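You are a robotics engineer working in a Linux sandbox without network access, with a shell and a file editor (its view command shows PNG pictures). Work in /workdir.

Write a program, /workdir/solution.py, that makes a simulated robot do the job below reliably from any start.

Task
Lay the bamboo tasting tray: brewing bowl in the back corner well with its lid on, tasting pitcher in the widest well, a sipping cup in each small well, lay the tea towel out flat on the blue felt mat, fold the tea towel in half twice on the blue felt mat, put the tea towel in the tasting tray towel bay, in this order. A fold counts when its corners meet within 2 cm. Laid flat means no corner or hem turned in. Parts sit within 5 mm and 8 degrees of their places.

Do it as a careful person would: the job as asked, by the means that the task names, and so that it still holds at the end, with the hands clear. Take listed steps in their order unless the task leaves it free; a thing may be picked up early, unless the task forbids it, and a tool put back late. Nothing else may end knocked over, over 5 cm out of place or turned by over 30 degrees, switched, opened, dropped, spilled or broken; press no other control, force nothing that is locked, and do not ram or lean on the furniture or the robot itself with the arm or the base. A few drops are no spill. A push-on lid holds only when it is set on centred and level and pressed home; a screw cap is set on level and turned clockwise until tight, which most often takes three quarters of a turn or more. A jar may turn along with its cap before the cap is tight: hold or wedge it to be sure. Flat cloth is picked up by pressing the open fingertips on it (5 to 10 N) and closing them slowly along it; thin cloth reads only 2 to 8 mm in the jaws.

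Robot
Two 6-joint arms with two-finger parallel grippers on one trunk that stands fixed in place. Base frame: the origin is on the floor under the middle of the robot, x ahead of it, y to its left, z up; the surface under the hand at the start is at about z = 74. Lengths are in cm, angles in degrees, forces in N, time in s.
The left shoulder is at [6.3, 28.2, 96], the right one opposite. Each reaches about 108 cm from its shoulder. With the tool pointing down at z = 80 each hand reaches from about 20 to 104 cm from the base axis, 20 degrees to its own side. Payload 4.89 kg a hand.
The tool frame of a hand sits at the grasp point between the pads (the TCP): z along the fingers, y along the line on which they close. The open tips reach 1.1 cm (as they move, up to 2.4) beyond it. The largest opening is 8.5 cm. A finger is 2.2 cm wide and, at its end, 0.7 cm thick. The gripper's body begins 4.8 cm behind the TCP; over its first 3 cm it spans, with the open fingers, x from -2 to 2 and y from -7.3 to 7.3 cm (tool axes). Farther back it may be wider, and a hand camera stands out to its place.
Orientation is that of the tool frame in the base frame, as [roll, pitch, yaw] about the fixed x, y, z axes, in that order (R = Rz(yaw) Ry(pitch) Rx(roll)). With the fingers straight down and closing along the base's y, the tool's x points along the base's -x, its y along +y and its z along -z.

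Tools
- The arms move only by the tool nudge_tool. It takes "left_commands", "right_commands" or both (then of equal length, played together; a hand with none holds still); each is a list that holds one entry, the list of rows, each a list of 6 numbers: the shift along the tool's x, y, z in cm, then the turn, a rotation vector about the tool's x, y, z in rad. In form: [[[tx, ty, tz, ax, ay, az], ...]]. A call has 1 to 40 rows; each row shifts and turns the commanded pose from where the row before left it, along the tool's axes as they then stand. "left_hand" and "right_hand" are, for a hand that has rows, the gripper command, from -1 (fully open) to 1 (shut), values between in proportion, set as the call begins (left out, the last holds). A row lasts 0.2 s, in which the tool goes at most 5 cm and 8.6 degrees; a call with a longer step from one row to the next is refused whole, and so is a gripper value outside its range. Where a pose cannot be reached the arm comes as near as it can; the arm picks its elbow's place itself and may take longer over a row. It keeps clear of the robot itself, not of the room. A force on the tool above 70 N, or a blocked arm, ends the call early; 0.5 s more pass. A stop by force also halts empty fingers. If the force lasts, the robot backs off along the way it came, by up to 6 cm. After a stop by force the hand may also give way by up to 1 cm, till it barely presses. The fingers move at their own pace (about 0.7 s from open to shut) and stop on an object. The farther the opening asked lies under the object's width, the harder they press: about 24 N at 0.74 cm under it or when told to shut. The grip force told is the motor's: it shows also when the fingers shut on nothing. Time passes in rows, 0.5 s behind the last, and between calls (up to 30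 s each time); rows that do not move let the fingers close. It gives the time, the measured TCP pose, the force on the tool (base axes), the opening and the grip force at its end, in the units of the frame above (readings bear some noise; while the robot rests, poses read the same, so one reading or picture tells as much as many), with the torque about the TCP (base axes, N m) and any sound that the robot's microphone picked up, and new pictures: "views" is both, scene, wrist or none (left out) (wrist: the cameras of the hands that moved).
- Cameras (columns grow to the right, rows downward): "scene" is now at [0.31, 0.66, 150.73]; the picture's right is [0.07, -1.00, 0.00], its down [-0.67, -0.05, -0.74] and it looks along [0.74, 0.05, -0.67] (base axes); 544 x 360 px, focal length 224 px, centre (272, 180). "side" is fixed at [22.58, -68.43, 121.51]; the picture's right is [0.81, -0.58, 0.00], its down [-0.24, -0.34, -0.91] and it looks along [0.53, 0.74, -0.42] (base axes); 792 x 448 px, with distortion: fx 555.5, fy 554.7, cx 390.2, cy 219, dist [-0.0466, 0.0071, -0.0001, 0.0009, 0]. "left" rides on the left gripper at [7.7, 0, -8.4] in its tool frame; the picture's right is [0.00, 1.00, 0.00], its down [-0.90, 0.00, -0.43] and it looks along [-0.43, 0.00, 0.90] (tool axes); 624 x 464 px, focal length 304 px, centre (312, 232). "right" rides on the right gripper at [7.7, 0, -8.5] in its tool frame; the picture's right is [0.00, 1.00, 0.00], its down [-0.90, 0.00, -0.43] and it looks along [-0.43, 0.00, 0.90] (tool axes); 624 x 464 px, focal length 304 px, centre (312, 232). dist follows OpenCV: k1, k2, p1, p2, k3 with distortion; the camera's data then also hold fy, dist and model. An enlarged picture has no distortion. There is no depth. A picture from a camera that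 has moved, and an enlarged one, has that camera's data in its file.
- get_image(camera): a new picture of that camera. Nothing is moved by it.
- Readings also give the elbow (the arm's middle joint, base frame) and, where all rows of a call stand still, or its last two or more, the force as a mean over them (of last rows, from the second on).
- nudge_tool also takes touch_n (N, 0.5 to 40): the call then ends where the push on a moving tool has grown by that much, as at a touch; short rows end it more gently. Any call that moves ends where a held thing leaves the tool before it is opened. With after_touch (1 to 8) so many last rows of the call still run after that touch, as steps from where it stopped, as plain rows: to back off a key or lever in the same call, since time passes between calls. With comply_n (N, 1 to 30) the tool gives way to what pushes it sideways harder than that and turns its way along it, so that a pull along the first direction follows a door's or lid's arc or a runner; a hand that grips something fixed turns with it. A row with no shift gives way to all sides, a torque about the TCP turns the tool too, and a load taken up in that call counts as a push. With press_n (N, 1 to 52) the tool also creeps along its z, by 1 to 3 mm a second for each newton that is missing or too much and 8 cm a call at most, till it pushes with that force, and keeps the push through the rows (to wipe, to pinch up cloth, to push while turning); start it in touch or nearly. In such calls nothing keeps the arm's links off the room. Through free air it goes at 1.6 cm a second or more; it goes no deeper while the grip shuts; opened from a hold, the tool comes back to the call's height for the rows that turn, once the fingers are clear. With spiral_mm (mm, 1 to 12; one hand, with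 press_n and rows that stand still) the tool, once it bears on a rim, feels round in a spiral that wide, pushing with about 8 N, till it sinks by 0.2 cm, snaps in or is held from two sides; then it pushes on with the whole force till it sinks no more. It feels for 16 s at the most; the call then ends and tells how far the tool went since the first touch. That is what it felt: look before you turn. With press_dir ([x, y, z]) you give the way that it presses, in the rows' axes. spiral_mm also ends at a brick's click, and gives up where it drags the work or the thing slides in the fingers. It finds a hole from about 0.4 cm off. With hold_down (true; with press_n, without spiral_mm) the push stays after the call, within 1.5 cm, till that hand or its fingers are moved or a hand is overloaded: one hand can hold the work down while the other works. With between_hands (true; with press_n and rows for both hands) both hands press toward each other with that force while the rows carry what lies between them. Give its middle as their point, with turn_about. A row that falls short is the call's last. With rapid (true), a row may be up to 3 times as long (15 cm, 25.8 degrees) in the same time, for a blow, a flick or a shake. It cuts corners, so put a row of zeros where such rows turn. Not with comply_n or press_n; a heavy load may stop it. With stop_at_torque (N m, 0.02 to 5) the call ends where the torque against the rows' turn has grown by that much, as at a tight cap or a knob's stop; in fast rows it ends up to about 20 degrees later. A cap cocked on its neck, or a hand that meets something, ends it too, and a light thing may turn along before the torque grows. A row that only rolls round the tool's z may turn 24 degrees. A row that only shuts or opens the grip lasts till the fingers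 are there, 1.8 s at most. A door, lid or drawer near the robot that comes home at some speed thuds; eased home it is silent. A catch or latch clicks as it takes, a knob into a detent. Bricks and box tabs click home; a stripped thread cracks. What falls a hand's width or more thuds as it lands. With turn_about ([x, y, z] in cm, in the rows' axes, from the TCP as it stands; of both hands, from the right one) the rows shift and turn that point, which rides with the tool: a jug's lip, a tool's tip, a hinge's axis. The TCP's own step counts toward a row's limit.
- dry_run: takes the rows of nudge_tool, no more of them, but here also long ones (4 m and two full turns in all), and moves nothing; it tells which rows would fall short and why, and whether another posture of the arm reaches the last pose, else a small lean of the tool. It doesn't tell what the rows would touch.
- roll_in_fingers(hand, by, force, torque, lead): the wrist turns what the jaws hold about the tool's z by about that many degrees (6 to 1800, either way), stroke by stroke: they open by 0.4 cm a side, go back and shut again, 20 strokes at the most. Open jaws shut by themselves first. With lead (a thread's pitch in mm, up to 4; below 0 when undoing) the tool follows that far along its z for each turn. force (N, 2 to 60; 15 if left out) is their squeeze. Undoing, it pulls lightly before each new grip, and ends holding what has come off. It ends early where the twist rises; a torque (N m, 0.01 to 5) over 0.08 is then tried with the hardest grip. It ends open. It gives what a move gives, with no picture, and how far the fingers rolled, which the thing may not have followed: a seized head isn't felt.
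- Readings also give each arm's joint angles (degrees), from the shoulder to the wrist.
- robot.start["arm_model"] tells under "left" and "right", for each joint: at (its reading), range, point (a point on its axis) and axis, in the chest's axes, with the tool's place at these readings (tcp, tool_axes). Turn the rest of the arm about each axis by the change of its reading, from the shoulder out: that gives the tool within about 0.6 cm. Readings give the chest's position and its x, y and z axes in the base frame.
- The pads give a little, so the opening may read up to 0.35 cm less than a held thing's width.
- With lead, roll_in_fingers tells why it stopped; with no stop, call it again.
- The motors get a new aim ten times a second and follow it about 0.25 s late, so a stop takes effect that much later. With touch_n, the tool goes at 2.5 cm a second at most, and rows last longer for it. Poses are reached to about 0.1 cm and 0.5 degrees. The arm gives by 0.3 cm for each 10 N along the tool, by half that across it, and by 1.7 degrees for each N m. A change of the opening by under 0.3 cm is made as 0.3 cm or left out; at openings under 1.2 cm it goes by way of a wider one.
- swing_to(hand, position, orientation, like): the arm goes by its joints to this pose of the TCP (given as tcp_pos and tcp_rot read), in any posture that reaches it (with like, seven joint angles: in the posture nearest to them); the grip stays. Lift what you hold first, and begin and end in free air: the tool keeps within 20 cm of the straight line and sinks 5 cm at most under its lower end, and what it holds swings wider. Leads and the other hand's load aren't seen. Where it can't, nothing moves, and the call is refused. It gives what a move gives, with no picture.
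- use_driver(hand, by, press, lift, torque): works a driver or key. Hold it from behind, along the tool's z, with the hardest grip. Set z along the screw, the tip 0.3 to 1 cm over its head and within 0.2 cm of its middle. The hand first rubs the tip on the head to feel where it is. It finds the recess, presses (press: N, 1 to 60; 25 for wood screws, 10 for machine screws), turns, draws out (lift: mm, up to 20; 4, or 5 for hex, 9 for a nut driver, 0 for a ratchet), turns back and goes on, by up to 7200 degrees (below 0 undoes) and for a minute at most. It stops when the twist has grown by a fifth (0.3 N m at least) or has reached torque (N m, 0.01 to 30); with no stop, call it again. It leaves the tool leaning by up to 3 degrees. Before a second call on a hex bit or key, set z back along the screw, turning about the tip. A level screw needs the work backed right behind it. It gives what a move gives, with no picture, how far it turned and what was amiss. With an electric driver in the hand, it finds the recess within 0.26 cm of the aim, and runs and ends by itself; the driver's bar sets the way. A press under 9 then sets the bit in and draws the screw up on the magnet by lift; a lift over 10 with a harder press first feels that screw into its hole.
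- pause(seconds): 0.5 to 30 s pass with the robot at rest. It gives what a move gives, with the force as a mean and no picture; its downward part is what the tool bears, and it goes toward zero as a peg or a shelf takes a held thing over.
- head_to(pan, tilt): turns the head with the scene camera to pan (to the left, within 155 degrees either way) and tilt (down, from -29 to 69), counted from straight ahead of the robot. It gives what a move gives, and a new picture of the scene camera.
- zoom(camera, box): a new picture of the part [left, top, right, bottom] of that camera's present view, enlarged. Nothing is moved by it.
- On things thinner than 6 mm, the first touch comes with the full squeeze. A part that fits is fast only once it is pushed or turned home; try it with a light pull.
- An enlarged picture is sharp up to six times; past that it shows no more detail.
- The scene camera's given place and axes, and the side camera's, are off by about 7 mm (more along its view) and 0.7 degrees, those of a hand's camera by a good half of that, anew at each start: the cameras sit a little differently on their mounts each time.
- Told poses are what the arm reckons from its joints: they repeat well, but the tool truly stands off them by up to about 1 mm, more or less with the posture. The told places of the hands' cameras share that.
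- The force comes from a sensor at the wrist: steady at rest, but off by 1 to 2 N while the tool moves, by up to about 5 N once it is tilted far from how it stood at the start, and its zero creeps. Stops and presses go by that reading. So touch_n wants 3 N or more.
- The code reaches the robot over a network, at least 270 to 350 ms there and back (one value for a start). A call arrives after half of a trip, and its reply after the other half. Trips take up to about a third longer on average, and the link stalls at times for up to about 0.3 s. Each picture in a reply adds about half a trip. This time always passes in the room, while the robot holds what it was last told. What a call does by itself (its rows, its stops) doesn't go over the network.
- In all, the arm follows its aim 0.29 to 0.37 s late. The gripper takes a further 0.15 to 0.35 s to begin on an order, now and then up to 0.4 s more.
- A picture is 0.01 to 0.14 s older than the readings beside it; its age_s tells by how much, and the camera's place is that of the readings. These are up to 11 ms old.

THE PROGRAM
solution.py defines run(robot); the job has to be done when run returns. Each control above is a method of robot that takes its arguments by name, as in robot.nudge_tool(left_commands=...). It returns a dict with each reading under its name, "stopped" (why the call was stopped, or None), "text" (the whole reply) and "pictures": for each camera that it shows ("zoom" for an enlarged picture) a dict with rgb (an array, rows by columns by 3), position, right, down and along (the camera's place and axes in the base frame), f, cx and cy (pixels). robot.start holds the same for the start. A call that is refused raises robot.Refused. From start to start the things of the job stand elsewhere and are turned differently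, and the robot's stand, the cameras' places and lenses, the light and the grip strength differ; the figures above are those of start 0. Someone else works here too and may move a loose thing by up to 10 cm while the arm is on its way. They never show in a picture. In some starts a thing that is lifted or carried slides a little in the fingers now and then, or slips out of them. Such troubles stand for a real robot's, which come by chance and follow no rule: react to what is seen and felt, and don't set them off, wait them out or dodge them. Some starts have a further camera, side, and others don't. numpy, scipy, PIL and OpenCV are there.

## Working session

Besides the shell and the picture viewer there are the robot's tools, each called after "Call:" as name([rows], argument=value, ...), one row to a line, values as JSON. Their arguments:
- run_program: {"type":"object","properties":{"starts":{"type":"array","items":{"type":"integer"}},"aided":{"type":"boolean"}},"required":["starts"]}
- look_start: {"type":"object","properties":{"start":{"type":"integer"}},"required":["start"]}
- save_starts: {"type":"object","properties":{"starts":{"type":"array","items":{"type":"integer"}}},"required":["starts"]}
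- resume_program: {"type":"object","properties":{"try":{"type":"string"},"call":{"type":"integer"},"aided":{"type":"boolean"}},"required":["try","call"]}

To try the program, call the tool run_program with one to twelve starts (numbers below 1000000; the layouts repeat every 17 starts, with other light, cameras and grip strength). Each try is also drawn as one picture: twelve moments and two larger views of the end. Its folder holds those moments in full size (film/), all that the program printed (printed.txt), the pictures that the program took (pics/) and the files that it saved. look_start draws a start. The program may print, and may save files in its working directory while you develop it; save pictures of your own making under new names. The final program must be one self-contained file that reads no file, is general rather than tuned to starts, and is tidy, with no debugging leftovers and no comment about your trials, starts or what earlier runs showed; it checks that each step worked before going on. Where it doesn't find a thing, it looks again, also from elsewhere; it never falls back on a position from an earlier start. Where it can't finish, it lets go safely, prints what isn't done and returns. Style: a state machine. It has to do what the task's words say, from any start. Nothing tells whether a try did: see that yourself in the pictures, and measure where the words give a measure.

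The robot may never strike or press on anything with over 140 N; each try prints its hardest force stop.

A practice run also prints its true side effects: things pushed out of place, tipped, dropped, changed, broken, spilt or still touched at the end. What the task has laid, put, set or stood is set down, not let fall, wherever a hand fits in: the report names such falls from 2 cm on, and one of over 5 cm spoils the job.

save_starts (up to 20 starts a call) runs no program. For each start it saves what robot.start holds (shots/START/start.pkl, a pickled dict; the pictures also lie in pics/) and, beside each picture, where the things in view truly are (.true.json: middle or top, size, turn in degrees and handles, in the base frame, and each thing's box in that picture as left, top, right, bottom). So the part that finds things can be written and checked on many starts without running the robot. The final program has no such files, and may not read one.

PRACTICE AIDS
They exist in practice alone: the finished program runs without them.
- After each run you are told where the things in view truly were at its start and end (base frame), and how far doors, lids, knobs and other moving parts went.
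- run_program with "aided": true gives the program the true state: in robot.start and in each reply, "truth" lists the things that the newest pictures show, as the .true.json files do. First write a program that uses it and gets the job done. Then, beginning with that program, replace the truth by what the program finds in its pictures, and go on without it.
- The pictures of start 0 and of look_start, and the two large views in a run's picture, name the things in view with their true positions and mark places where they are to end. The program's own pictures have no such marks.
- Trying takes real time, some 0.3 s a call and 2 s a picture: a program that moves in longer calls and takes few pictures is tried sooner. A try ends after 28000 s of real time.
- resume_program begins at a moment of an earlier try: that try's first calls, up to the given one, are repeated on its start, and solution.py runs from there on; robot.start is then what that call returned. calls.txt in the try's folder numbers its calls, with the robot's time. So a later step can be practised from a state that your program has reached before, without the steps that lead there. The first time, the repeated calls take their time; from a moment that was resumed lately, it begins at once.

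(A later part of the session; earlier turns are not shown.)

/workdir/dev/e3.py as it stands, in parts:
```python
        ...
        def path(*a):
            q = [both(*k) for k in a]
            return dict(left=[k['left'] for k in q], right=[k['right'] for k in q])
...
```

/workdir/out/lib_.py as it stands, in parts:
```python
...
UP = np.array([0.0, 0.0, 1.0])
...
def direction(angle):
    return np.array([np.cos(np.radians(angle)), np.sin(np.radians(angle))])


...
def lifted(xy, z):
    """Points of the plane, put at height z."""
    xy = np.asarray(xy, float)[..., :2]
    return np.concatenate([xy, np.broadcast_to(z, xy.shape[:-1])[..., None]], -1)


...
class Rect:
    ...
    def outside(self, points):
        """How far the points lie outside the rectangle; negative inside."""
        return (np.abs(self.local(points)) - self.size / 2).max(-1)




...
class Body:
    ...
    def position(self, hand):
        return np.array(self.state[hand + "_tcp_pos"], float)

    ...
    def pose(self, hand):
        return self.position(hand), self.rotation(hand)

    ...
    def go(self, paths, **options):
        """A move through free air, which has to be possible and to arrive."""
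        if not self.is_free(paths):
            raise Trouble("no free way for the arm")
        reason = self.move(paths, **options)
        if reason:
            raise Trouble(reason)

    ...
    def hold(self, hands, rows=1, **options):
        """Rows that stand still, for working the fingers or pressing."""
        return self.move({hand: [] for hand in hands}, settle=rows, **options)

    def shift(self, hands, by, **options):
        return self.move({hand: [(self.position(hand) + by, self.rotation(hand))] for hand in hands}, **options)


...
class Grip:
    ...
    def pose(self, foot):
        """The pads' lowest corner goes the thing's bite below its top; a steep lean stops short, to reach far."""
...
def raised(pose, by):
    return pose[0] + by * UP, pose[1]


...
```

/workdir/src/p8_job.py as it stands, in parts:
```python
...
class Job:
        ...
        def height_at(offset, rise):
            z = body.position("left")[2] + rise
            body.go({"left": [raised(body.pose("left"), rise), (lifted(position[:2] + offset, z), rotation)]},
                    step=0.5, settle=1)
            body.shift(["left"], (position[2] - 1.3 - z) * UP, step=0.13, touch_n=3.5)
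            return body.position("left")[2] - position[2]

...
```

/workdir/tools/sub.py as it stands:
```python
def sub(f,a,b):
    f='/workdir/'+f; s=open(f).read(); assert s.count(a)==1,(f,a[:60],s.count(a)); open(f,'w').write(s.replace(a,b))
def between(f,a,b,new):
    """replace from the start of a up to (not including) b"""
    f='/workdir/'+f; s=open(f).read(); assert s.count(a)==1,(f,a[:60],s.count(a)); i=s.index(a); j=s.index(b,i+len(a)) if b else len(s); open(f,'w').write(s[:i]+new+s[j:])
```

Call:
run_program(starts=[42,45,48,52,53,54,55,56,57,58,59,60], aided=true)

```text
start 42: the program ran to its end; ended at 304 s after 152 calls; force stops 0; side effects: none; picture: runs/015_start42/film.png
truly, at the start (base frame, cm): bamboo tasting tray middle [74.0, 32.0, 75.1], turned -90.0 degrees; brewing bowl middle [96.0, 47.1, 76.4], turned -3.0 degrees; tasting pitcher middle [91.9, 27.1, 76.4], turned -2.0 degrees; sipping cup middle [91.3, 14.8, 75.4], turned -3.0 degrees; sipping cup middle [100.4, 12.9, 75.4], turned 26.0 degrees; brewing bowl lid middle [92.5, 35.7, 75.3], turned 27.0 degrees; tea towel middle [77.4, -31.9, 75.4], its own corners [[80.0, -33.5, 74.1], [85.5, -37.3, 74.1], [72.6, -39.1, 74.1], [66.9, -22.2, 74.7]], 37% lying open; blue felt mat top [81.0, -5.5, 74.4], turned -90.0 degrees; tasting tray towel bay top [74.0, 25.2, 74.6], turned -90.0 degrees
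truly, at the end (base frame, cm): bamboo tasting tray middle [74.0, 32.0, 75.1], turned -90.0 degrees; brewing bowl middle [79.1, 45.6, 77.7], turned -4.0 degrees; tasting pitcher middle [79.0, 38.8, 77.7], turned 0.0 degrees; sipping cup middle [69.1, 45.6, 76.7], turned -2.0 degrees; sipping cup middle [69.1, 38.9, 76.7], turned 95.0 degrees; brewing bowl lid middle [79.0, 45.6, 80.8], turned 29.0 degrees; tea towel middle [77.4, -31.9, 75.4], its own corners [[80.0, -33.5, 74.1], [85.5, -37.3, 74.1], [72.6, -39.1, 74.1], [66.9, -22.2, 74.7]], 37% lying open; blue felt mat top [81.0, -5.5, 74.4], turned -90.0 degrees; tasting tray towel bay top [74.0, 25.2, 74.6], turned -90.0 degrees; bamboo size sign middle [74.0, -56.0, 80.9], turned -85.0 degrees; folded green t-shirt middle [74.3, -55.7, 77.1], turned -89.0 degrees; folded green t-shirt middle [75.4, -56.4, 75.0], turned -91.0 degrees; lacquer tray middle [94.5, -55.0, 74.6], turned -90.0 degrees

start 45: the program ran to its end; ended at 295 s after 152 calls; force stops 0; side effects: none; picture: runs/015_start45/film.png
truly, at the start (base frame, cm): bamboo tasting tray middle [73.4, 36.6, 75.1], turned -89.0 degrees; brewing bowl middle [98.4, 43.9, 76.4], turned 2.0 degrees; tasting pitcher middle [94.1, 27.2, 76.4], turned -5.0 degrees; sipping cup middle [90.1, 15.4, 75.4], turned -16.0 degrees; sipping cup middle [102.1, 9.8, 75.4], turned -13.0 degrees; brewing bowl lid middle [90.5, 35.5, 75.3], turned 1.0 degrees; tea towel middle [77.4, -31.9, 75.4], its own corners [[80.0, -33.5, 74.1], [85.5, -37.3, 74.1], [72.6, -39.1, 74.1], [66.9, -22.2, 74.7]], 37% lying open; blue felt mat top [81.0, -5.5, 74.4], turned -90.0 degrees; tasting tray towel bay top [73.6, 29.8, 74.6], turned -89.0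 degrees
truly, at the end (base frame, cm): bamboo tasting tray middle [73.4, 36.6, 75.1], turned -89.0 degrees; brewing bowl middle [78.1, 50.3, 77.7], turned 17.0 degrees; tasting pitcher middle [78.3, 43.7, 77.7], turned 2.0 degrees; sipping cup middle [68.1, 49.9, 76.7], turned -17.0 degrees; sipping cup middle [68.4, 43.4, 76.7], turned 47.0 degrees; brewing bowl lid middle [78.0, 50.3, 80.8], turned -14.0 degrees; tea towel middle [77.4, -31.9, 75.4], its own corners [[80.0, -33.5, 74.1], [85.5, -37.3, 74.1], [72.6, -39.1, 74.1], [66.9, -22.2, 74.7]], 37% lying open; blue felt mat top [81.0, -5.5, 74.4], turned -90.0 degrees; tasting tray towel bay top [73.6, 29.8, 74.6], turned -89.0 degrees; bamboo size sign middle [74.0, -56.0, 80.9], turned -85.0 degrees; folded green t-shirt middle [74.3, -55.7, 77.1], turned -89.0 degrees; folded green t-shirt middle [75.4, -56.4, 75.0], turned -91.0 degrees; lacquer tray middle [94.5, -55.0, 74.6], turned -90.0 degrees

start 48: the program ran to its end; ended at 306 s after 152 calls; force stops 0; side effects: none; picture: runs/015_start48/film.png
truly, at the start (base frame, cm): bamboo tasting tray middle [72.4, 36.4, 75.1], turned -92.0 degrees; brewing bowl middle [93.6, 48.6, 76.4], turned 34.0 degrees; tasting pitcher middle [94.4, 27.0, 76.4], turned 0.0 degrees; sipping cup middle [88.9, 19.9, 75.4], turned -2.0 degrees; sipping cup middle [101.8, 10.7, 75.4], turned 26.0 degrees; brewing bowl lid middle [96.1, 37.6, 75.3], turned 14.0 degrees; tea towel middle [77.4, -31.9, 75.4], its own corners [[80.0, -33.5, 74.1], [85.5, -37.3, 74.1], [72.6, -39.1, 74.1], [66.9, -22.2, 74.7]], 37% lying open; blue felt mat top [81.0, -5.5, 74.4], turned -90.0 degrees; tasting tray towel bay top [72.1, 29.6, 74.6],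 turned -92.0 degrees
truly, at the end (base frame, cm): bamboo tasting tray middle [72.4, 36.4, 75.1], turned -92.0 degrees; brewing bowl middle [77.9, 49.9, 77.7], turned 34.0 degrees; tasting pitcher middle [77.6, 43.1, 77.7], turned 1.0 degrees; sipping cup middle [68.0, 50.2, 76.7], turned -17.0 degrees; sipping cup middle [67.7, 43.5, 76.7], turned 95.0 degrees; brewing bowl lid middle [77.9, 50.0, 80.8], turned 29.0 degrees; tea towel middle [77.4, -31.9, 75.4], its own corners [[80.0, -33.5, 74.1], [85.5, -37.3, 74.1], [72.6, -39.1, 74.1], [66.9, -22.2, 74.7]], 37% lying open; blue felt mat top [81.0, -5.5, 74.4], turned -90.0 degrees; tasting tray towel bay top [72.1, 29.6, 74.6], turned -92.0 degrees; bamboo size sign middle [74.0, -56.0, 80.9], turned -85.0 degrees; folded green t-shirt middle [74.3, -55.7, 77.1], turned -89.0 degrees; folded green t-shirt middle [75.4, -56.4, 75.0], turned -91.0 degrees; lacquer tray middle [94.5, -55.0, 74.6], turned -90.0 degrees

start 52: the program ran to its end; ended at 399 s after 202 calls; force stops 0; side effects: none; picture: runs/015_start52/film.png
truly, at the start (base frame, cm): bamboo tasting tray middle [72.2, 36.6, 75.1], turned -86.0 degrees; brewing bowl middle [93.8, 48.5, 76.4], turned 17.0 degrees; tasting pitcher middle [94.2, 27.5, 76.4], turned -7.0 degrees; sipping cup middle [89.0, 16.7, 75.4], turned 9.0 degrees; sipping cup middle [104.8, 15.4, 75.4], turned -21.0 degrees; brewing bowl lid middle [96.0, 35.7, 75.3], turned 3.0 degrees; tea towel middle [77.4, -31.9, 75.4], its own corners [[80.0, -33.5, 74.1], [85.5, -37.3, 74.1], [72.6, -39.1, 74.1], [66.9, -22.2, 74.7]], 37% lying open; blue felt mat top [81.0, -5.5, 74.4], turned -90.0 degrees; tasting tray towel bay top [72.7,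 29.8, 74.6], turned -86.0 degrees; bamboo size sign middle [74.0, -56.0, 80.9], turned -85.0 degrees; folded green t-shirt middle [74.3, -55.7, 77.1], turned -89.0 degrees
truly, at the end (base frame, cm): bamboo tasting tray middle [72.2, 36.6, 75.1], turned -86.0 degrees; brewing bowl middle [76.2, 50.7, 77.7], turned 17.0 degrees; tasting pitcher middle [88.8, 27.0, 76.5], turned -84.0 degrees; sipping cup middle [89.0, 16.7, 75.4], turned 9.0 degrees; sipping cup middle [104.8, 15.4, 75.4], turned -21.0 degrees; brewing bowl lid middle [76.3, 50.6, 80.8], turned 18.0 degrees; tea towel middle [77.4, -31.9, 75.4], its own corners [[80.0, -33.5, 74.1], [85.5, -37.3, 74.1], [72.6, -39.1, 74.1], [66.9, -22.2, 74.7]], 37% lying open; blue felt mat top [81.0, -5.5, 74.4], turned -90.0 degrees; tasting tray towel bay top [72.7, 29.8, 74.6], turned -86.0 degrees; bamboo size sign middle [74.0, -56.0, 80.9], turned -85.0 degrees; folded green t-shirt middle [74.3, -55.7, 77.1], turned -89.0 degrees; folded green t-shirt middle [75.4, -56.4, 75.0], turned -91.0 degrees; lacquer tray middle [94.5, -55.0, 74.6], turned -90.0 degrees

start 53: the program ran to its end; ended at 293 s after 152 calls; force stops 0; side effects: none; picture: runs/015_start53/film.png
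truly, at the start (base frame, cm): bamboo tasting tray middle [74.0, 32.7, 75.1], turned -86.0 degrees; brewing bowl middle [93.2, 45.3, 76.4], turned 11.0 degrees; tasting pitcher middle [94.6, 27.7, 76.4], turned -10.0 degrees; sipping cup middle [90.8, 19.5, 75.4], turned -14.0 degrees; sipping cup middle [101.0, 17.4, 75.4], turned 21.0 degrees; brewing bowl lid middle [96.8, 35.9, 75.3], turned 2.0 degrees; tea towel middle [77.4, -31.9, 75.4], its own corners [[80.0, -33.5, 74.1], [85.5, -37.3, 74.1], [72.6, -39.1, 74.1], [66.9, -22.2, 74.7]], 37% lying open; blue felt mat top [81.0, -5.5, 74.4], turned -90.0 degrees; tasting tray towel bay top [74.4, 25.9, 74.6], turned -86.0 degrees
truly, at the end (base frame, cm): bamboo tasting tray middle [74.0, 32.7, 75.1], turned -86.0 degrees; brewing bowl middle [78.0, 46.5, 77.7], turned 11.0 degrees; tasting pitcher middle [78.5, 39.8, 77.7], turned 4.0 degrees; sipping cup middle [68.1, 45.9, 76.7], turned -14.0 degrees; sipping cup middle [68.6, 39.1, 76.7], turned 66.0 degrees; brewing bowl lid middle [78.0, 46.5, 80.8], turned 17.0 degrees; tea towel middle [77.4, -31.9, 75.4], its own corners [[80.0, -33.5, 74.1], [85.5, -37.3, 74.1], [72.6, -39.1, 74.1], [66.9, -22.2, 74.7]], 37% lying open; blue felt mat top [81.0, -5.5, 74.4], turned -90.0 degrees; tasting tray towel bay top [74.4, 25.9, 74.6], turned -86.0 degrees; bamboo size sign middle [74.0, -56.0, 80.9], turned -85.0 degrees; folded green t-shirt middle [74.3, -55.7, 77.1], turned -89.0 degrees; folded green t-shirt middle [75.4, -56.4, 75.0], turned -91.0 degrees; lacquer tray middle [94.5, -55.0, 74.6], turned -90.0 degrees

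start 54: the program ran to its end; ended at 313 s after 156 calls; force stops 0; side effects: none; picture: runs/015_start54/film.png
truly, at the start (base frame, cm): bamboo tasting tray middle [72.8, 36.4, 75.1], turned -96.0 degrees; brewing bowl middle [94.2, 49.5, 76.4], turned -22.0 degrees; tasting pitcher middle [92.6, 27.2, 76.4], turned -4.0 degrees; sipping cup middle [91.0, 15.9, 75.4], turned 3.0 degrees; sipping cup middle [103.6, 7.7, 75.4], turned -34.0 degrees; brewing bowl lid middle [95.3, 38.0, 75.3], turned -14.0 degrees; tea towel middle [77.4, -31.9, 75.4], its own corners [[80.0, -33.5, 74.1], [85.5, -37.3, 74.1], [72.6, -39.1, 74.1], [66.9, -22.2, 74.7]], 37% lying open; blue felt mat top [81.0, -5.5, 74.4], turned -90.0 degrees; tasting tray towel bay top [72.1, 29.6, 74.6], turned -96.0 degrees; bamboo size sign middle [74.0, -56.0, 80.9], turned -85.0 degrees; folded green t-shirt middle [74.3, -55.7, 77.1], turned -89.0 degrees; folded green t-shirt middle [75.4, -56.4, 75.0], turned -91.0 degrees
truly, at the end (base frame, cm): bamboo tasting tray middle [72.8, 36.4, 75.1], turned -96.0 degrees; brewing bowl middle [79.1, 49.5, 77.7], turned -22.0 degrees; tasting pitcher middle [78.4, 42.8, 77.7], turned -6.0 degrees; sipping cup middle [69.3, 50.3, 76.7], turned 3.0 degrees; sipping cup middle [68.7, 43.9, 76.8], turned 57.0 degrees; brewing bowl lid middle [79.1, 49.5, 80.8], turned -15.0 degrees; tea towel middle [77.4, -31.9, 75.4], its own corners [[80.0, -33.5, 74.1], [85.5, -37.3, 74.1], [72.6, -39.1, 74.1], [66.9, -22.2, 74.7]], 37% lying open; blue felt mat top [81.0, -5.5, 74.4], turned -90.0 degrees; tasting tray towel bay top [72.1, 29.6, 74.6], turned -96.0 degrees; bamboo size sign middle [74.0, -56.0, 80.9], turned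 -85.0 degrees; folded green t-shirt middle [74.3, -55.7, 77.1], turned -89.0 degrees; folded green t-shirt middle [75.4, -56.4, 75.0], turned -91.0 degrees; lacquer tray middle [94.5, -55.0, 74.6], turned -90.0 degrees

start 55: the program ran to its end; ended at 299 s after 152 calls; force stops 0; side effects: none; picture: runs/015_start55/film.png
truly, at the start (base frame, cm): bamboo tasting tray middle [71.6, 35.5, 75.1], turned -88.0 degrees; brewing bowl middle [101.4, 36.8, 76.4], turned -3.0 degrees; tasting pitcher middle [87.8, 26.3, 76.4], turned 12.0 degrees; sipping cup middle [91.0, 16.3, 75.4], turned 5.0 degrees; sipping cup middle [96.4, 24.9, 75.4], turned -22.0 degrees; brewing bowl lid middle [91.4, 40.0, 75.3], turned 3.0 degrees; tea towel middle [77.4, -31.9, 75.4], its own corners [[80.0, -33.5, 74.1], [85.5, -37.3, 74.1], [72.6, -39.1, 74.1], [66.9, -22.2, 74.7]], 37% lying open; blue felt mat top [81.0, -5.5, 74.4], turned -90.0 degrees; tasting tray towel bay top [71.8, 28.7, 74.6], turned -88.0 degrees
truly, at the end (base frame, cm): bamboo tasting tray middle [71.6, 35.5, 75.1], turned -88.0 degrees; brewing bowl middle [76.0, 49.5, 77.7], turned 42.0 degrees; tasting pitcher middle [76.4, 42.5, 77.7], turned 2.0 degrees; sipping cup middle [66.4, 42.2, 76.7], turned 5.0 degrees; sipping cup middle [66.1, 48.9, 76.7], turned -7.0 degrees; brewing bowl lid middle [76.0, 49.6, 80.8], turned 2.0 degrees; tea towel middle [77.4, -31.9, 75.4], its own corners [[80.0, -33.5, 74.1], [85.5, -37.3, 74.1], [72.6, -39.1, 74.1], [66.9, -22.2, 74.7]], 37% lying open; blue felt mat top [81.0, -5.5, 74.4], turned -90.0 degrees; tasting tray towel bay top [71.8, 28.7, 74.6], turned -88.0 degrees; bamboo size sign middle [74.0, -56.0, 80.9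], turned -85.0 degrees; folded green t-shirt middle [74.3, -55.7, 77.1], turned -89.0 degrees; folded green t-shirt middle [75.4, -56.4, 75.0], turned -91.0 degrees; lacquer tray middle [94.5, -55.0, 74.6], turned -90.0 degrees

start 56: the program ran to its end; ended at 305 s after 152 calls; force stops 0; side effects: none; picture: runs/015_start56/film.png
truly, at the start (base frame, cm): bamboo tasting tray middle [73.3, 36.4, 75.1], turned -94.0 degrees; brewing bowl middle [97.3, 47.7, 76.4], turned 16.0 degrees; tasting pitcher middle [94.0, 28.0, 76.4], turned 0.0 degrees; sipping cup middle [91.6, 17.1, 75.4], turned 4.0 degrees; sipping cup middle [100.4, 19.0, 75.4], turned 5.0 degrees; brewing bowl lid middle [97.5, 35.9, 75.3], turned 3.0 degrees; tea towel middle [77.4, -31.9, 75.4], its own corners [[80.0, -33.5, 74.1], [85.5, -37.3, 74.1], [72.6, -39.1, 74.1], [66.9, -22.2, 74.7]], 37% lying open; blue felt mat top [81.0, -5.5, 74.4], turned -90.0 degrees; tasting tray towel bay top [72.8, 29.6, 74.6], turned -94.0 degrees; bamboo size sign middle [74.0, -56.0, 80.9], turned -85.0 degrees
truly, at the end (base frame, cm): bamboo tasting tray middle [73.3, 36.4, 75.1], turned -94.0 degrees; brewing bowl middle [79.5, 49.7, 77.7], turned 31.0 degrees; tasting pitcher middle [78.9, 42.8, 77.7], turned -10.0 degrees; sipping cup middle [69.5, 50.3, 76.7], turned 0.0 degrees; sipping cup middle [69.0, 43.5, 76.7], turned 34.0 degrees; brewing bowl lid middle [79.6, 49.7, 80.8], turned 18.0 degrees; tea towel middle [77.4, -31.9, 75.4], its own corners [[80.0, -33.5, 74.1], [85.5, -37.3, 74.1], [72.6, -39.1, 74.1], [66.9, -22.2, 74.7]], 37% lying open; blue felt mat top [81.0, -5.5, 74.4], turned -90.0 degrees; tasting tray towel bay top [72.8, 29.6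, 74.6], turned -94.0 degrees; bamboo size sign middle [74.0, -56.0, 80.9], turned -85.0 degrees; folded green t-shirt middle [74.3, -55.7, 77.1], turned -89.0 degrees; folded green t-shirt middle [75.4, -56.4, 75.0], turned -91.0 degrees; lacquer tray middle [94.5, -55.0, 74.6], turned -90.0 degrees

start 57: the program ran to its end; ended at 300 s after 152 calls; force stops 0; side effects: none; picture: runs/015_start57/film.png
truly, at the start (base frame, cm): bamboo tasting tray middle [72.8, 34.3, 75.1], turned -91.0 degrees; brewing bowl middle [97.0, 44.5, 76.4], turned -24.0 degrees; tasting pitcher middle [93.6, 26.7, 76.4], turned 4.0 degrees; sipping cup middle [89.1, 18.6, 75.4], turned -23.0 degrees; sipping cup middle [103.5, 18.4, 75.4], turned -5.0 degrees; brewing bowl lid middle [95.8, 35.2, 75.3], turned 4.0 degrees; tea towel middle [77.4, -31.9, 75.4], its own corners [[80.0, -33.5, 74.1], [85.5, -37.3, 74.1], [72.6, -39.1, 74.1], [66.9, -22.2, 74.7]], 37% lying open; blue felt mat top [81.0, -5.5, 74.4], turned -90.0 degrees; tasting tray towel bay top [72.6, 27.5, 74.6], turned -91.0 degrees; bamboo size sign middle [74.0, -56.0, 80.9], turned -85.0 degrees; folded green t-shirt middle [74.3, -55.7, 77.1], turned -89.0 degrees
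truly, at the end (base frame, cm): bamboo tasting tray middle [72.8, 34.3, 75.1], turned -91.0 degrees; brewing bowl middle [78.0, 47.9, 77.7], turned -8.0 degrees; tasting pitcher middle [77.9, 41.1, 77.7], turned -1.0 degrees; sipping cup middle [68.2, 48.1, 76.7], turned -34.0 degrees; sipping cup middle [68.0, 41.3, 76.7], turned 69.0 degrees; brewing bowl lid middle [78.1, 47.8, 80.8], turned 17.0 degrees; tea towel middle [77.4, -31.9, 75.4], its own corners [[80.0, -33.5, 74.1], [85.5, -37.3, 74.1], [72.6, -39.1, 74.1], [66.9, -22.2, 74.7]], 37% lying open; blue felt mat top [81.0, -5.5, 74.4], turned -90.0 degrees; tasting tray towel bay top [72.6, 27.5, 74.6], turned -91.0 degrees; bamboo size sign middle [74.0, -56.0, 80.9], turned -85.0 degrees; folded green t-shirt middle [74.3, -55.7, 77.1], turned -89.0 degrees; folded green t-shirt middle [75.4, -56.4, 75.0], turned -91.0 degrees; lacquer tray middle [94.5, -55.0, 74.6], turned -90.0 degrees

start 58: the program ran to its end; ended at 301 s after 152 calls; force stops 0; side effects: none; picture: runs/015_start58/film.png
truly, at the start (base frame, cm): bamboo tasting tray middle [74.0, 35.4, 75.1], turned -88.0 degrees; brewing bowl middle [92.3, 44.0, 76.4], turned 4.0 degrees; tasting pitcher middle [91.5, 27.5, 76.4], turned -6.0 degrees; sipping cup middle [90.3, 15.4, 75.4], turned -2.0 degrees; sipping cup middle [104.9, 16.1, 75.4], turned 22.0 degrees; brewing bowl lid middle [94.0, 35.7, 75.3], turned -6.0 degrees; tea towel middle [77.4, -31.9, 75.4], its own corners [[80.0, -33.5, 74.1], [85.5, -37.3, 74.1], [72.6, -39.1, 74.1], [66.9, -22.2, 74.7]], 37% lying open; blue felt mat top [81.0, -5.5, 74.4], turned -90.0 degrees; tasting tray towel bay top [74.2, 28.6, 74.6], turned -88.0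 degrees; bamboo size sign middle [74.0, -56.0, 80.9], turned -85.0 degrees; folded green t-shirt middle [74.3, -55.7, 77.1], turned -89.0 degrees; folded green t-shirt middle [75.4, -56.4, 75.0], turned -91.0 degrees
truly, at the end (base frame, cm): bamboo tasting tray middle [74.0, 35.4, 75.1], turned -88.0 degrees; brewing bowl middle [78.8, 49.4, 77.7], turned -12.0 degrees; tasting pitcher middle [78.9, 42.4, 77.7], turned 4.0 degrees; sipping cup middle [68.7, 49.0, 76.7], turned -1.0 degrees; sipping cup middle [68.9, 42.2, 76.7], turned 111.0 degrees; brewing bowl lid middle [78.8, 49.4, 80.8], turned -6.0 degrees; tea towel middle [77.4, -31.9, 75.4], its own corners [[80.0, -33.5, 74.1], [85.5, -37.3, 74.1], [72.6, -39.1, 74.1], [66.9, -22.2, 74.7]], 37% lying open; blue felt mat top [81.0, -5.5, 74.4], turned -90.0 degrees; tasting tray towel bay top [74.2, 28.6, 74.6], turned -88.0 degrees; bamboo size sign middle [74.0, -56.0, 80.9], turned -85.0 degrees; folded green t-shirt middle [74.3, -55.7, 77.1], turned -89.0 degrees; folded green t-shirt middle [75.4, -56.4, 75.0], turned -91.0 degrees; lacquer tray middle [94.5, -55.0, 74.6], turned -90.0 degrees

start 59: the program ran to its end; ended at 336 s after 165 calls; force stops 0; side effects: none; picture: runs/015_start59/film.png
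truly, at the start (base frame, cm): bamboo tasting tray middle [74.0, 32.0, 75.1], turned -90.0 degrees; brewing bowl middle [96.0, 47.1, 76.4], turned -3.0 degrees; tasting pitcher middle [91.9, 27.1, 76.4], turned -2.0 degrees; sipping cup middle [91.3, 14.8, 75.4], turned -3.0 degrees; sipping cup middle [100.4, 12.9, 75.4], turned 26.0 degrees; brewing bowl lid middle [92.5, 35.7, 75.3], turned 27.0 degrees; tea towel middle [77.4, -31.9, 75.4], its own corners [[80.0, -33.5, 74.1], [85.5, -37.3, 74.1], [72.6, -39.1, 74.1], [66.9, -22.2, 74.7]], 37% lying open; blue felt mat top [81.0, -5.5, 74.4], turned -90.0 degrees; tasting tray towel bay top [74.0, 25.2, 74.6], turned -90.0 degrees
truly, at the end (base frame, cm): bamboo tasting tray middle [74.0, 32.0, 75.1], turned -90.0 degrees; brewing bowl middle [79.2, 45.6, 77.7], turned -2.0 degrees; tasting pitcher middle [78.9, 38.8, 77.7], turned 0.0 degrees; sipping cup middle [69.2, 45.8, 76.7], turned -1.0 degrees; sipping cup middle [69.1, 38.7, 76.7], turned 100.0 degrees; brewing bowl lid middle [79.1, 45.5, 80.8], turned 28.0 degrees; tea towel middle [77.4, -31.9, 75.4], its own corners [[80.0, -33.5, 74.1], [85.5, -37.3, 74.1], [72.6, -39.1, 74.1], [66.9, -22.2, 74.7]], 37% lying open; blue felt mat top [81.0, -5.5, 74.4], turned -90.0 degrees; tasting tray towel bay top [74.0, 25.2, 74.6], turned -90.0 degrees; bamboo size sign middle [74.0, -56.0, 80.9], turned -85.0 degrees; folded green t-shirt middle [74.3, -55.7, 77.1], turned -89.0 degrees; folded green t-shirt middle [75.4, -56.4, 75.0], turned -91.0 degrees; lacquer tray middle [94.5, -55.0, 74.6], turned -90.0 degrees

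start 60: the program ran to its end; ended at 311 s after 165 calls; force stops 0; side effects: none; picture: runs/015_start60/film.png
truly, at the start (base frame, cm): bamboo tasting tray middle [74.6, 33.8, 75.1], turned -89.0 degrees; brewing bowl middle [97.5, 47.7, 76.4], turned -1.0 degrees; tasting pitcher middle [94.3, 27.3, 76.4], turned -4.0 degrees; sipping cup middle [91.3, 14.4, 75.4], turned -11.0 degrees; sipping cup middle [101.4, 19.7, 75.4], turned -2.0 degrees; brewing bowl lid middle [91.2, 39.7, 75.3], turned 1.0 degrees; tea towel middle [77.4, -31.9, 75.4], its own corners [[80.0, -33.5, 74.1], [85.5, -37.3, 74.1], [72.6, -39.1, 74.1], [66.9, -22.2, 74.7]], 37% lying open; blue felt mat top [81.0, -5.5, 74.4], turned -90.0 degrees; tasting tray towel bay top [74.7, 27.0, 74.6], turned -89.0 degrees
truly, at the end (base frame, cm): bamboo tasting tray middle [74.6, 33.8, 75.1], turned -89.0 degrees; brewing bowl middle [79.3, 47.5, 77.7], turned -9.0 degrees; tasting pitcher middle [79.5, 40.8, 77.7], turned 0.0 degrees; sipping cup middle [69.4, 47.3, 76.7], turned -11.0 degrees; sipping cup middle [69.5, 40.4, 76.7], turned 29.0 degrees; brewing bowl lid middle [79.5, 47.5, 80.8], turned -14.0 degrees; tea towel middle [77.4, -31.9, 75.4], its own corners [[80.0, -33.5, 74.1], [85.5, -37.3, 74.1], [72.6, -39.1, 74.1], [66.9, -22.2, 74.7]], 37% lying open; blue felt mat top [81.0, -5.5, 74.4], turned -90.0 degrees; tasting tray towel bay top [74.7, 27.0, 74.6], turned -89.0 degrees; bamboo size sign middle [74.0, -56.0, 80.9], turned -85.0 degrees; folded green t-shirt middle [74.3, -55.7, 77.1], turned -89.0 degrees; folded green t-shirt middle [75.4, -56.4, 75.0], turned -91.0 degrees; lacquer tray middle [94.5, -55.0, 74.6], turned -90.0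 degrees
```

```bash
cd /workdir; for d in runs/015*; do echo "== $d  $(grep SAME $d/log.txt | awk '{printf "%s ", $NF}') | $(grep TRAYCHECK $d/log.txt | awk '{printf "%s ", $NF}') | touches $(grep -c "touch_n': 3.5" $d/log.txt)"; grep "PRINT\|END\|left the tool" $d/log.txt | grep -v "Not done: lay the towel" | cut -c1-200; done
```

```text
== runs/015_start42  0.94 0.94 0.77 0.82 0.94  | 0.48 0.65 0.39 0.38 0.36  | touches 5
END | bowl [ 5.1 13.6] 77.7 t0 | cher [5.  6.8] 77.7 t0 |  cup [-4.9 13.6] 76.7 t0 |  cup [-4.9  6.9] 76.7 t0 |  lid [ 5.  13.6] 80.8 t0
== runs/015_start45  0.82 0.96 0.81 0.7 0.87  | 0.36 0.46 0.49 0.3 0.35  | touches 5
END | bowl [ 4.9 13.6] 77.7 t0 | cher [5. 7.] 77.7 t0 |  cup [-5.1 13.4] 76.7 t1 |  cup [-4.9  6.9] 76.7 t0 |  lid [ 4.8 13.6] 80.8 t0
== runs/015_start48  0.87 0.94 0.81 0.84 0.91  | 0.45 0.52 0.47 0.33 0.36  | touches 5
END | bowl [ 5.  13.7] 77.7 t0 | cher [5.  6.9] 77.7 t0 |  cup [-4.9 13.6] 76.7 t0 |  cup [-4.9  6.9] 76.7 t0 |  lid [ 5.  13.8] 80.8 t0
== runs/015_start52  0.77 0.89  | 0.41 0.45  | touches 2
  [87 t=161.3 233s n=6 ] l [94.16, 27.55, 83.44] F[-0.8, -0.2, 0.4] w=3.85 g=0.1 stopped in row 6 (left hand): the held thing left the tool; the commanded pose is now the 
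PRINT carry_thing: stopped in row 6 (left hand): the held thing left the tool; the commanded pose is now the measured one
PRINT inspect_tray: the tasting pitcher is not to be seen
PRINT inspect_tray: the tasting pitcher is not to be seen
PRINT inspect_tray: the tasting pitcher is not to be seen
PRINT inspect_tray: the tasting pitcher is not to be seen
PRINT inspect_tray: the tasting pitcher is not to be seen
PRINT inspect_tray: the tasting pitcher is not to be seen
PRINT inspect_tray: the tasting pitcher is not to be seen
PRINT Not done: lay the tea things in the tray; lay the towel out flat; fold the towel twice; put the towel in the bay
END | bowl [ 5.  13.8] 77.7 t0 | cher [ 15.9 -10.7] 76.5 t89 |  cup [ 15.4 -21. ] 75.4 t0 |  cup [ 31.  -23.4] 75.4 t0 |  lid [ 5.1 13.7] 80.8 t0
== runs/015_start53  0.87 0.89 0.81 0.89 0.86  | 0.52 0.5 0.53 0.36 0.38  | touches 5
END | bowl [ 5.  13.5] 77.7 t0 | cher [5.  6.8] 77.7 t0 |  cup [-5.  13.6] 76.7 t0 |  cup [-4.9  6.8] 76.7 t0 |  lid [ 5.  13.5] 80.8 t0
== runs/015_start54  0.89 0.96 0.81 0.73 0.95  | 0.44 0.55 0.5 0.32 0.37  | touches 7
END | bowl [ 4.9 13.7] 77.7 t0 | cher [4.9 7. ] 77.7 t0 |  cup [-4.9 13.5] 76.7 t1 |  cup [-4.9  7. ] 76.8 t4 |  lid [ 4.9 13.7] 80.8 t0
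== runs/015_start55  0.82 0.95 0.74 0.78 0.86  | 0.46 0.59 0.46 0.36 0.39  | touches 5
END | bowl [ 4.9 13.8] 77.7 t0 | cher [5.  6.8] 77.7 t0 |  cup [-5.   6.9] 76.7 t0 |  cup [-5.  13.6] 76.7 t0 |  lid [ 4.9 13.9] 80.8 t0
== runs/015_start56  0.76 0.87 0.79 0.74 0.66  | 0.41 0.48 0.44 0.32 0.35  | touches 5
END | bowl [ 5.3 13.7] 77.7 t0 | cher [5.1 6.8] 77.7 t1 |  cup [-4.8 13.6] 76.7 t2 |  cup [-4.8  6.8] 76.7 t2 |  lid [ 5.4 13.7] 80.8 t0
== runs/015_start57  0.77 0.87 0.77 0.74 0.81  | 0.46 0.51 0.43 0.4 0.36  | touches 5
END | bowl [ 5.  13.7] 77.7 t0 | cher [5.  6.9] 77.7 t0 |  cup [-4.8 13.7] 76.7 t0 |  cup [-4.9  6.9] 76.7 t0 |  lid [ 5.1 13.6] 80.8 t0
== runs/015_start58  0.76 0.91 0.67 0.76 0.79  | 0.43 0.46 0.47 0.31 0.4  | touches 5
END | bowl [ 5.3 13.8] 77.7 t0 | cher [5.1 6.8] 77.7 t0 |  cup [-4.8 13.8] 76.7 t1 |  cup [-4.9  7. ] 76.7 t0 |  lid [ 5.3 13.8] 80.8 t0
== runs/015_start59  0.76 0.88 0.62 0.76 0.82  | 0.22 0.64 0.37 0.39 0.37  | touches 5
END | bowl [ 5.2 13.6] 77.7 t0 | cher [4.9 6.8] 77.7 t0 |  cup [-4.8 13.8] 76.7 t2 |  cup [-4.9  6.7] 76.7 t0 |  lid [ 5.1 13.5] 80.8 t0
== runs/015_start60  0.94 0.96 0.86 0.87 0.8  | 0.39 0.58 0.48 0.38 0.42  | touches 5
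END | bowl [ 4.9 13.6] 77.7 t0 | cher [5.  6.9] 77.7 t0 |  cup [-5.  13.6] 76.7 t0 |  cup [-5.   6.7] 76.7 t1 |  lid [ 5.1 13.6] 80.8 t0
```

```bash
cd /workdir; for s in 54 56 58 59; do echo == $s; grep "SURVEY" runs/015_start$s/log.txt | sed -n '1p;2p;$p' | cut -c1-250; grep CAL runs/015_start$s/log.txt | sed 's/np.float64//g' | cut -c1-250; done; grep -B3 -A12 "SAME brewing" runs/015_start58/log.txt | cut -c1-150; grep -A22 "SAME sipping" runs/015_start54/log.txt | tail -23| cut -c1-150
```

```text
== 54
SURVEY 6.2 [72.78 36.44] -5.8 |  cup [103.51   7.69  74.  ] 0.65 | lid [95.31 37.99 74.  ] 0.65 |  cup [90.94 15.83 74.  ] 0.64 | cher [92.52 27.1  74.  ] 0.60 | bowl [94.15 49.46 74.  ] 0.50
SURVEY 4.0 [72.78 36.44] -5.8 | lid [95.31 38.   74.  ] 0.67 |  cup [90.94 15.84 74.  ] 0.66 | cher [92.53 27.12 74.  ] 0.65 |  cup [103.51   7.68  74.  ] 0.65 | bowl [ 4.97 13.62] 0.55
SURVEY 5.7 [72.78 36.4 ] -5.8 |  cup [-5.   13.39] 0.71 |  cup [-4.95  6.94] 0.69 | cher [4.94 6.88] 0.62 | lid [ 4.96 13.71] 0.58 | bowl [ 4.97 13.62] 1.00
CAL {'left': [0.02183, -0.05014, -0.48007, 0.00107, -0.0037, 0.00142], 'right': [-0.74447, 0.46942, 0.17756, -0.00435, -0.00171, -0.00072]} Rect(centre=array([81.  , -5.48]), yaw=(-0.026150629450586795), size=array([35.91, 34.92]))
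== 56
SURVEY 5.8 [73.46 36.24] -4.2 |  cup [91.82 16.85 74.  ] 0.56 | cher [94.21 27.77 74.  ] 0.53 |  cup [100.73  18.79  74.  ] 0.51 | lid [97.85 35.8  74.  ] 0.47 | bowl [97.72 47.6  74.  ] 0.43
SURVEY 4.2 [73.46 36.24] -4.2 |  cup [91.81 16.87 74.  ] 0.55 | bowl [ 5.14 13.74] 0.54 |  cup [100.71  18.84  74.  ] 0.53 | cher [94.2  27.79 74.  ] 0.52 | lid [97.83 35.8  74.  ] 0.48
SURVEY 4.2 [73.46 36.2 ] -4.4 |  cup [-4.98 13.59] 0.63 |  cup [-4.95  6.77] 0.62 | cher [4.95 6.87] 0.54 | lid [ 5.18 13.83] 0.53 | bowl [ 5.14 13.74] 1.00
CAL {'left': [0.23092, 0.07833, -0.56453, -0.00353, 0.0012, -0.00228], 'right': [0.17117, -0.06249, -1.18972, -0.008, -0.0074, 0.00089]} Rect(centre=array([81.33, -5.73]), yaw=(0.09050788937378924), size=array([36.14, 35.15]))
== 58
SURVEY 5.9 [74.05 35.37] 1.5 | cher [91.42 27.35 74.  ] 0.66 |  cup [90.24 15.27 74.  ] 0.65 | lid [94.   35.58 74.  ] 0.65 |  cup [104.8  15.9  74. ] 0.61 | bowl [92.27 43.92 74.  ] 0.56
SURVEY 4.1 [74.01 35.37] 1.4 |  cup [90.21 15.29 74.  ] 0.65 | cher [91.41 27.36 74.  ] 0.64 |  cup [104.77  15.92  74.  ] 0.63 | lid [94.   35.59 74.  ] 0.60 | bowl [ 5.11 13.78] 0.55
SURVEY 5.6 [74.01 35.33] 1.5 |  cup [-4.88  6.85] 0.71 |  cup [-4.98 13.68] 0.70 | cher [5.04 6.86] 0.61 | lid [ 5.14 13.94] 0.53 | bowl [ 5.11 13.78] 1.00
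CAL {'left': [-0.19118, 0.28199, 0.17244, 0.00075, -0.0035, 0.00526], 'right': [0.09574, -0.13188, -0.04103, 0.00059, -0.00832, -0.00236]} Rect(centre=array([80.99, -5.51]), yaw=(-0.15253021743738793), size=array([35.89, 34.87]))
== 59
SURVEY 6.7 [73.95 31.9 ] -0.3 | cher [91.77 26.94 74.  ] 0.67 | lid [92.42 35.59 74.  ] 0.65 |  cup [91.16 14.61 74.  ] 0.65 |  cup [100.2   12.76  74.  ] 0.62 | bowl [95.91 46.93 74.  ] 0.56
SURVEY 4.5 [73.95 31.86] -0.3 | cher [91.77 26.96 74.  ] 0.66 |  cup [91.16 14.59 74.  ] 0.66 | lid [92.43 35.6  74.  ] 0.66 |  cup [100.21  12.74  74.  ] 0.64 | bowl [103.43  43.25  74.  ] 0.53
SURVEY 4.2 [73.95 31.86] -0.1 |  cup [-5.03  6.7 ] 0.65 |  cup [-4.98 13.72] 0.65 | cher [4.86 6.76] 0.60 | lid [ 5.07 13.58] 0.56 | bowl [ 5.05 13.57] 1.00
CAL {'left': [0.45852, 0.18719, 0.1785, -0.00655, -0.00163, 0.00617], 'right': [0.06491, -0.13668, -0.57132, -0.00236, 0.00348, -0.01156]} Rect(centre=array([80.95, -5.58]), yaw=(-0.04972789205050287), size=array([35.96, 34.95]))
  [39 t=71.3 100s n=6 ] l [92.05, 44.12, 83.22] F[-0.5, 0.4, -1.2] w=6.24 g=30.9 
      MOVED brewing bowl [92.1, 44.0, 80.8] 3.0 1
  [40 pic left]
SAME brewing bowl 0.76
  [41 t=74.2 105s n=7 ] l [78.7, 49.21, 83.26] F[-0.4, 0.5, -1.1] w=6.24 g=30.4 
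      MOVED brewing bowl [78.7, 49.1, 80.8] -11.0 0
  [42 pic left]
TRAYCHECK 0.43
  [43 t=76.5 108s n=3 ] l [78.71, 49.31, 83.35] F[-0.8, 0.3, -0.7] w=6.24 g=30.9 
  [44 t=82.7 116s n=34 {'touch_n': 3.5}] l [78.7, 49.5, 80.21] F[-0.9, 0.2, 0.6] w=6.24 g=30.5 stopped in row 27 (left hand): the force on the tool ch
      MOVED brewing bowl [78.7, 49.4, 77.7] -12.0 1
  [45 t=84.5 118s n=1 ] l [78.7, 49.5, 80.22] F[-1.2, 0.3, -0.3] w=8.19 g=0.0 
  [46 t=86.5 120s n=5 ] l [78.73, 49.46, 88.19] F[-0.5, 0.3, -0.6] w=8.19 g=0.1 
  [47 t=88.3 122s n=1 ] l [78.74, 49.46, 88.2] F[-1.0, 0.2, -0.2] w=8.53 g=0.0 
  [48 t=90.4 124s n=6 ] l [89.98, 35.46, 96.9] F[-1.2, 0.9, -0.2] w=8.53 g=0.1 
  [49 pic left]
SAME sipping cup 0.95
  [141 t=277.8 411s n=22 ] l [68.13, 43.33, 81.81] F[2.0, -0.1, -0.5] w=4.67 g=29.8 
      MOVED sipping cup [68.5, 43.8, 79.7] 56.0 0
  [142 pic left]
TRAYCHECK 0.37
  [143 t=280.0 416s n=3 ] l [68.24, 43.51, 81.79] F[1.2, 0.4, -0.4] w=4.67 g=29.8 
      MOVED sipping cup [68.7, 44.0, 79.7] 56.0 0
  [144 t=285.6 426s n=34 {'touch_n': 3.5}] l [68.34, 43.51, 78.96] F[1.2, 0.3, -0.1] w=4.67 g=29.6 stopped in row 24 (left hand): the force on the too
      MOVED sipping cup [68.8, 44.0, 76.9] 56.0 0
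  [145 t=287.1 429s n=1 ] l [68.34, 43.51, 78.97] F[1.7, 1.0, -0.2] w=6.55 g=0.1 
      MOVED sipping cup [68.7, 43.9, 76.8] 57.0 4
  [146 t=289.1 431s n=5 ] l [68.33, 43.54, 86.96] F[1.6, 0.7, -0.4] w=6.55 g=0.0 
  [147 t=290.7 432s n=1 ] l [68.33, 43.53, 86.97] F[1.1, 0.8, -0.5] w=8.53 g=0.0 
  [148 t=297.1 439s n=27 ] l [89.9, 35.48, 97.04] F[0.6, 0.3, -0.5] w=8.53 g=0.0 
  [149 pic left]
  [150 t=299.7 442s n=5 ] l [76.04, 35.53, 97.06] F[0.9, -0.1, -0.5] w=8.53 g=0.0 
  [151 pic left]
  [152 t=302.4 446s n=6 ] l [85.96, 18.54, 96.97] F[0.9, 0.4, -0.4] w=8.53 g=0.1 
  [153 pic left]
  [154 t=304.9 449s n=5 ] l [80.08, 2.51, 97.0] F[1.1, 0.2, -0.7] w=8.53 g=0.1 
  [155 pic left]
SURVEY 5.7 [72.78 36.4 ] -5.8 |  cup [-5.   13.39] 0.71 |  cup [-4.95  6.94] 0.69 | cher [4.94 6.88] 0.62 | lid [ 4.96 13.71] 0.58 | bowl [ 4.97 13.62
PRINT Not done: lay the towel out flat; fold the towel twice; put the towel in the bay
```

```bash
cd /workdir; python3 - <<'EOF'
import sys; sys.path.insert(0,'/workdir/tools')
from sub import *
between('src/p8_job.py','''        def height_at(offset, rise):''','''        body.hold(["left"], opening=self.grip.opening)''','''        def height_at(offset, rise):
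            for stop, rise in ((0.7, rise), (-1.3, 0.0)):
                z = body.position("left")[2] + rise
                body.go({"left": [raised(body.pose("left"), rise), (lifted(position[:2] + offset, z), rotation)]},
                        step=0.5)
                if body.shift(["left"], (position[2] + stop - z) * UP, step=0.13, touch_n=3.5):
                    break
            return body.position("left")[2] - position[2]

        offsets = [np.zeros(2), *(0.35 * direction(np.arange(0, 360, 60)).T)]
        heights = [height_at(offsets[0], 0.0)]
        if self.table.tray.outside(self.target) < 0:
            while heights[-1] > max(0.27, heights[0] - 0.25) and len(heights) < len(offsets):
                heights.append(height_at(offsets[len(heights)], 0.9))
            if heights[-1] > max(0.27, heights[0] - 0.25):
                height_at(offsets[0], 0.9)
''')
EOF
ls runs/*/v_*.png | tr '\n' ' '; cat dev/e3.py dev/e5.py
```

```text
runs/004_start0/v_004_side.png runs/004_start0/v_006_side.png runs/004_start0/v_007_side.png runs/004_start0/v_010_laid.png runs/004_start1/v_004_side.png runs/004_start1/v_007_side.png runs/004_start1/v_008_side.png runs/004_start1/v_011_laid.png runs/004_start2/v_006_side.png runs/004_start2/v_009_laid.png runs/004_start3/v_005_side.png runs/004_start3/v_008_laid.png runs/005_start1/v_005_side.png runs/005_start1/v_006_side.png runs/005_start1/v_009_laid.png runs/006_start1/v_009_side.png runs/006_start1/v_010_side.png runs/006_start1/v_013_laid.png runs/008_start1/v_006_side.png runs/008_start1/v_007_side.png runs/008_start1/v_010_laid.png runs/009_start0/v_064_end.png runs/009_start1/v_072_end.png runs/009_start10/v_072_end.png runs/009_start11/v_072_end.png runs/009_start2/v_072_end.png runs/009_start3/v_064_end.png runs/009_start4/v_072_end.png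 runs/009_start5/v_072_end.png runs/009_start6/v_064_end.png runs/009_start7/v_072_end.png runs/009_start8/v_072_end.png runs/009_start9/v_064_end.png def run(robot):
    b = B(robot); v = which(robot)
    if v in (0, 1):
        pinch2(b, {'left': ([68.2, -23.6, 74.5], down(0)), 'right': ([73.5, -40.3, 74.5], down(0))})
        b.go(left=[([68.2, -23.6, 85], None), ([70, 3, 108], None)], right=[([73.5, -40.3, 85], None), ([70, -14, 108], None)], step=2.5)
        shot(b)
        for k in range(6):
            b.go(left=(b.pos('left') + [0, 2, 0], None), right=(None, None), step=.4, touch_n=3.5)
            if b.last['stopped']: break
        shot(b)
        d = b.pos('left')[1] - b.pos('right')[1]
        def both(x, z, tilt=0): return dict(left=([x, -5.5 + d / 2, z], down(0, tilt)), right=([x, -5.5 - d / 2, z], down(0, tilt)))
        def path(*a):
            q = [both(*k) for k in a]
            return dict(left=[k['left'] for k in q], right=[k['right'] for k in q])
        if v == 0:
            b.go(**path((60, 106), (62, 102), (88, 81, 10), (92, 77.8, 15)), step=2)
        else:
            b.go(**path((96, 106, 30), (94, 102, 25), (70, 81, 0), (66, 77.8, 0)), step=2)
        shot(b)
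        b.go(left=(None, None), right=(None, None), grip=3, tail=2)
        b.go(left=(b.pos('left') + [0, 0, 10], None), right=(b.pos('right') + [0, 0, 10], None))
        snap(b, 'laid')
    else:
        b.go(left=([62, 28, 100], down()))
        pinch2(b, {'right': ([68.2, -23.6, 74.5], down(45))})
        if v == 2:
            b.go(right=[([72, -26, 116], None), ([70, -32, 116], down(0)), ([72, -30, 113], down(0)), ([80, 3, 80], down(0)), ([81, 8, 78], down(0))], step=2.5)
        else:
            b.go(right=[([69, -22, 82], None), ([75, 5, 82], down(0)), ([76, 7, 78], down(0))], step=2.5)
        shot(b)
        b.go(right=(None, None), grip=3, tail=2)
        b.go(right=(b.pos('right') + [0, 0, 10], None))
        snap(b, 'laid')
def run(robot):
    b = B(robot); v = which(robot)
    b.truth = lambda L: None
    P = {'left': [75, 8, 74.4], 'right': [75, -12, 74.4]}
    def test(name, hs, w, tail, press2, rows2=None):
        print('==', name)
        e = ext(w)
        b.go(**{h: [(np.array(P[h]) + [0, 0, e + 5], down()), (np.array(P[h]) + [0, 0, e + .6], down())] for h in hs}, grip=w)
        b.go(**{h: (None, None) for h in hs}, tail=3, press_n=7)
        if rows2:
            for h in hs: b.go(**{h: (None, None)}, tail=tail, grip=0, press_n=7)
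        else:
            b.go(**{h: (None, None) for h in hs}, tail=tail, grip=0, **({'press_n': 7} if press2 else {}))
        b.go(**{h: (b.pos(h) + [0, 0, 4], None) for h in hs}, step=1)
    if v == 0:
        test('right only', ['right'], 4, 3, True)
        test('both w4', ['left', 'right'], 4, 3, True)
        test('both w3', ['left', 'right'], 3, 3, True)
    if v == 1:
        test('both w4', ['left', 'right'], 4, 3, True)
        test('both w4 nopress', ['left', 'right'], 4, 3, False)
        test('both w4 seq', ['left', 'right'], 4, 3, True, True)
        test('both w4 long', ['left', 'right'], 4, 20, True)
```

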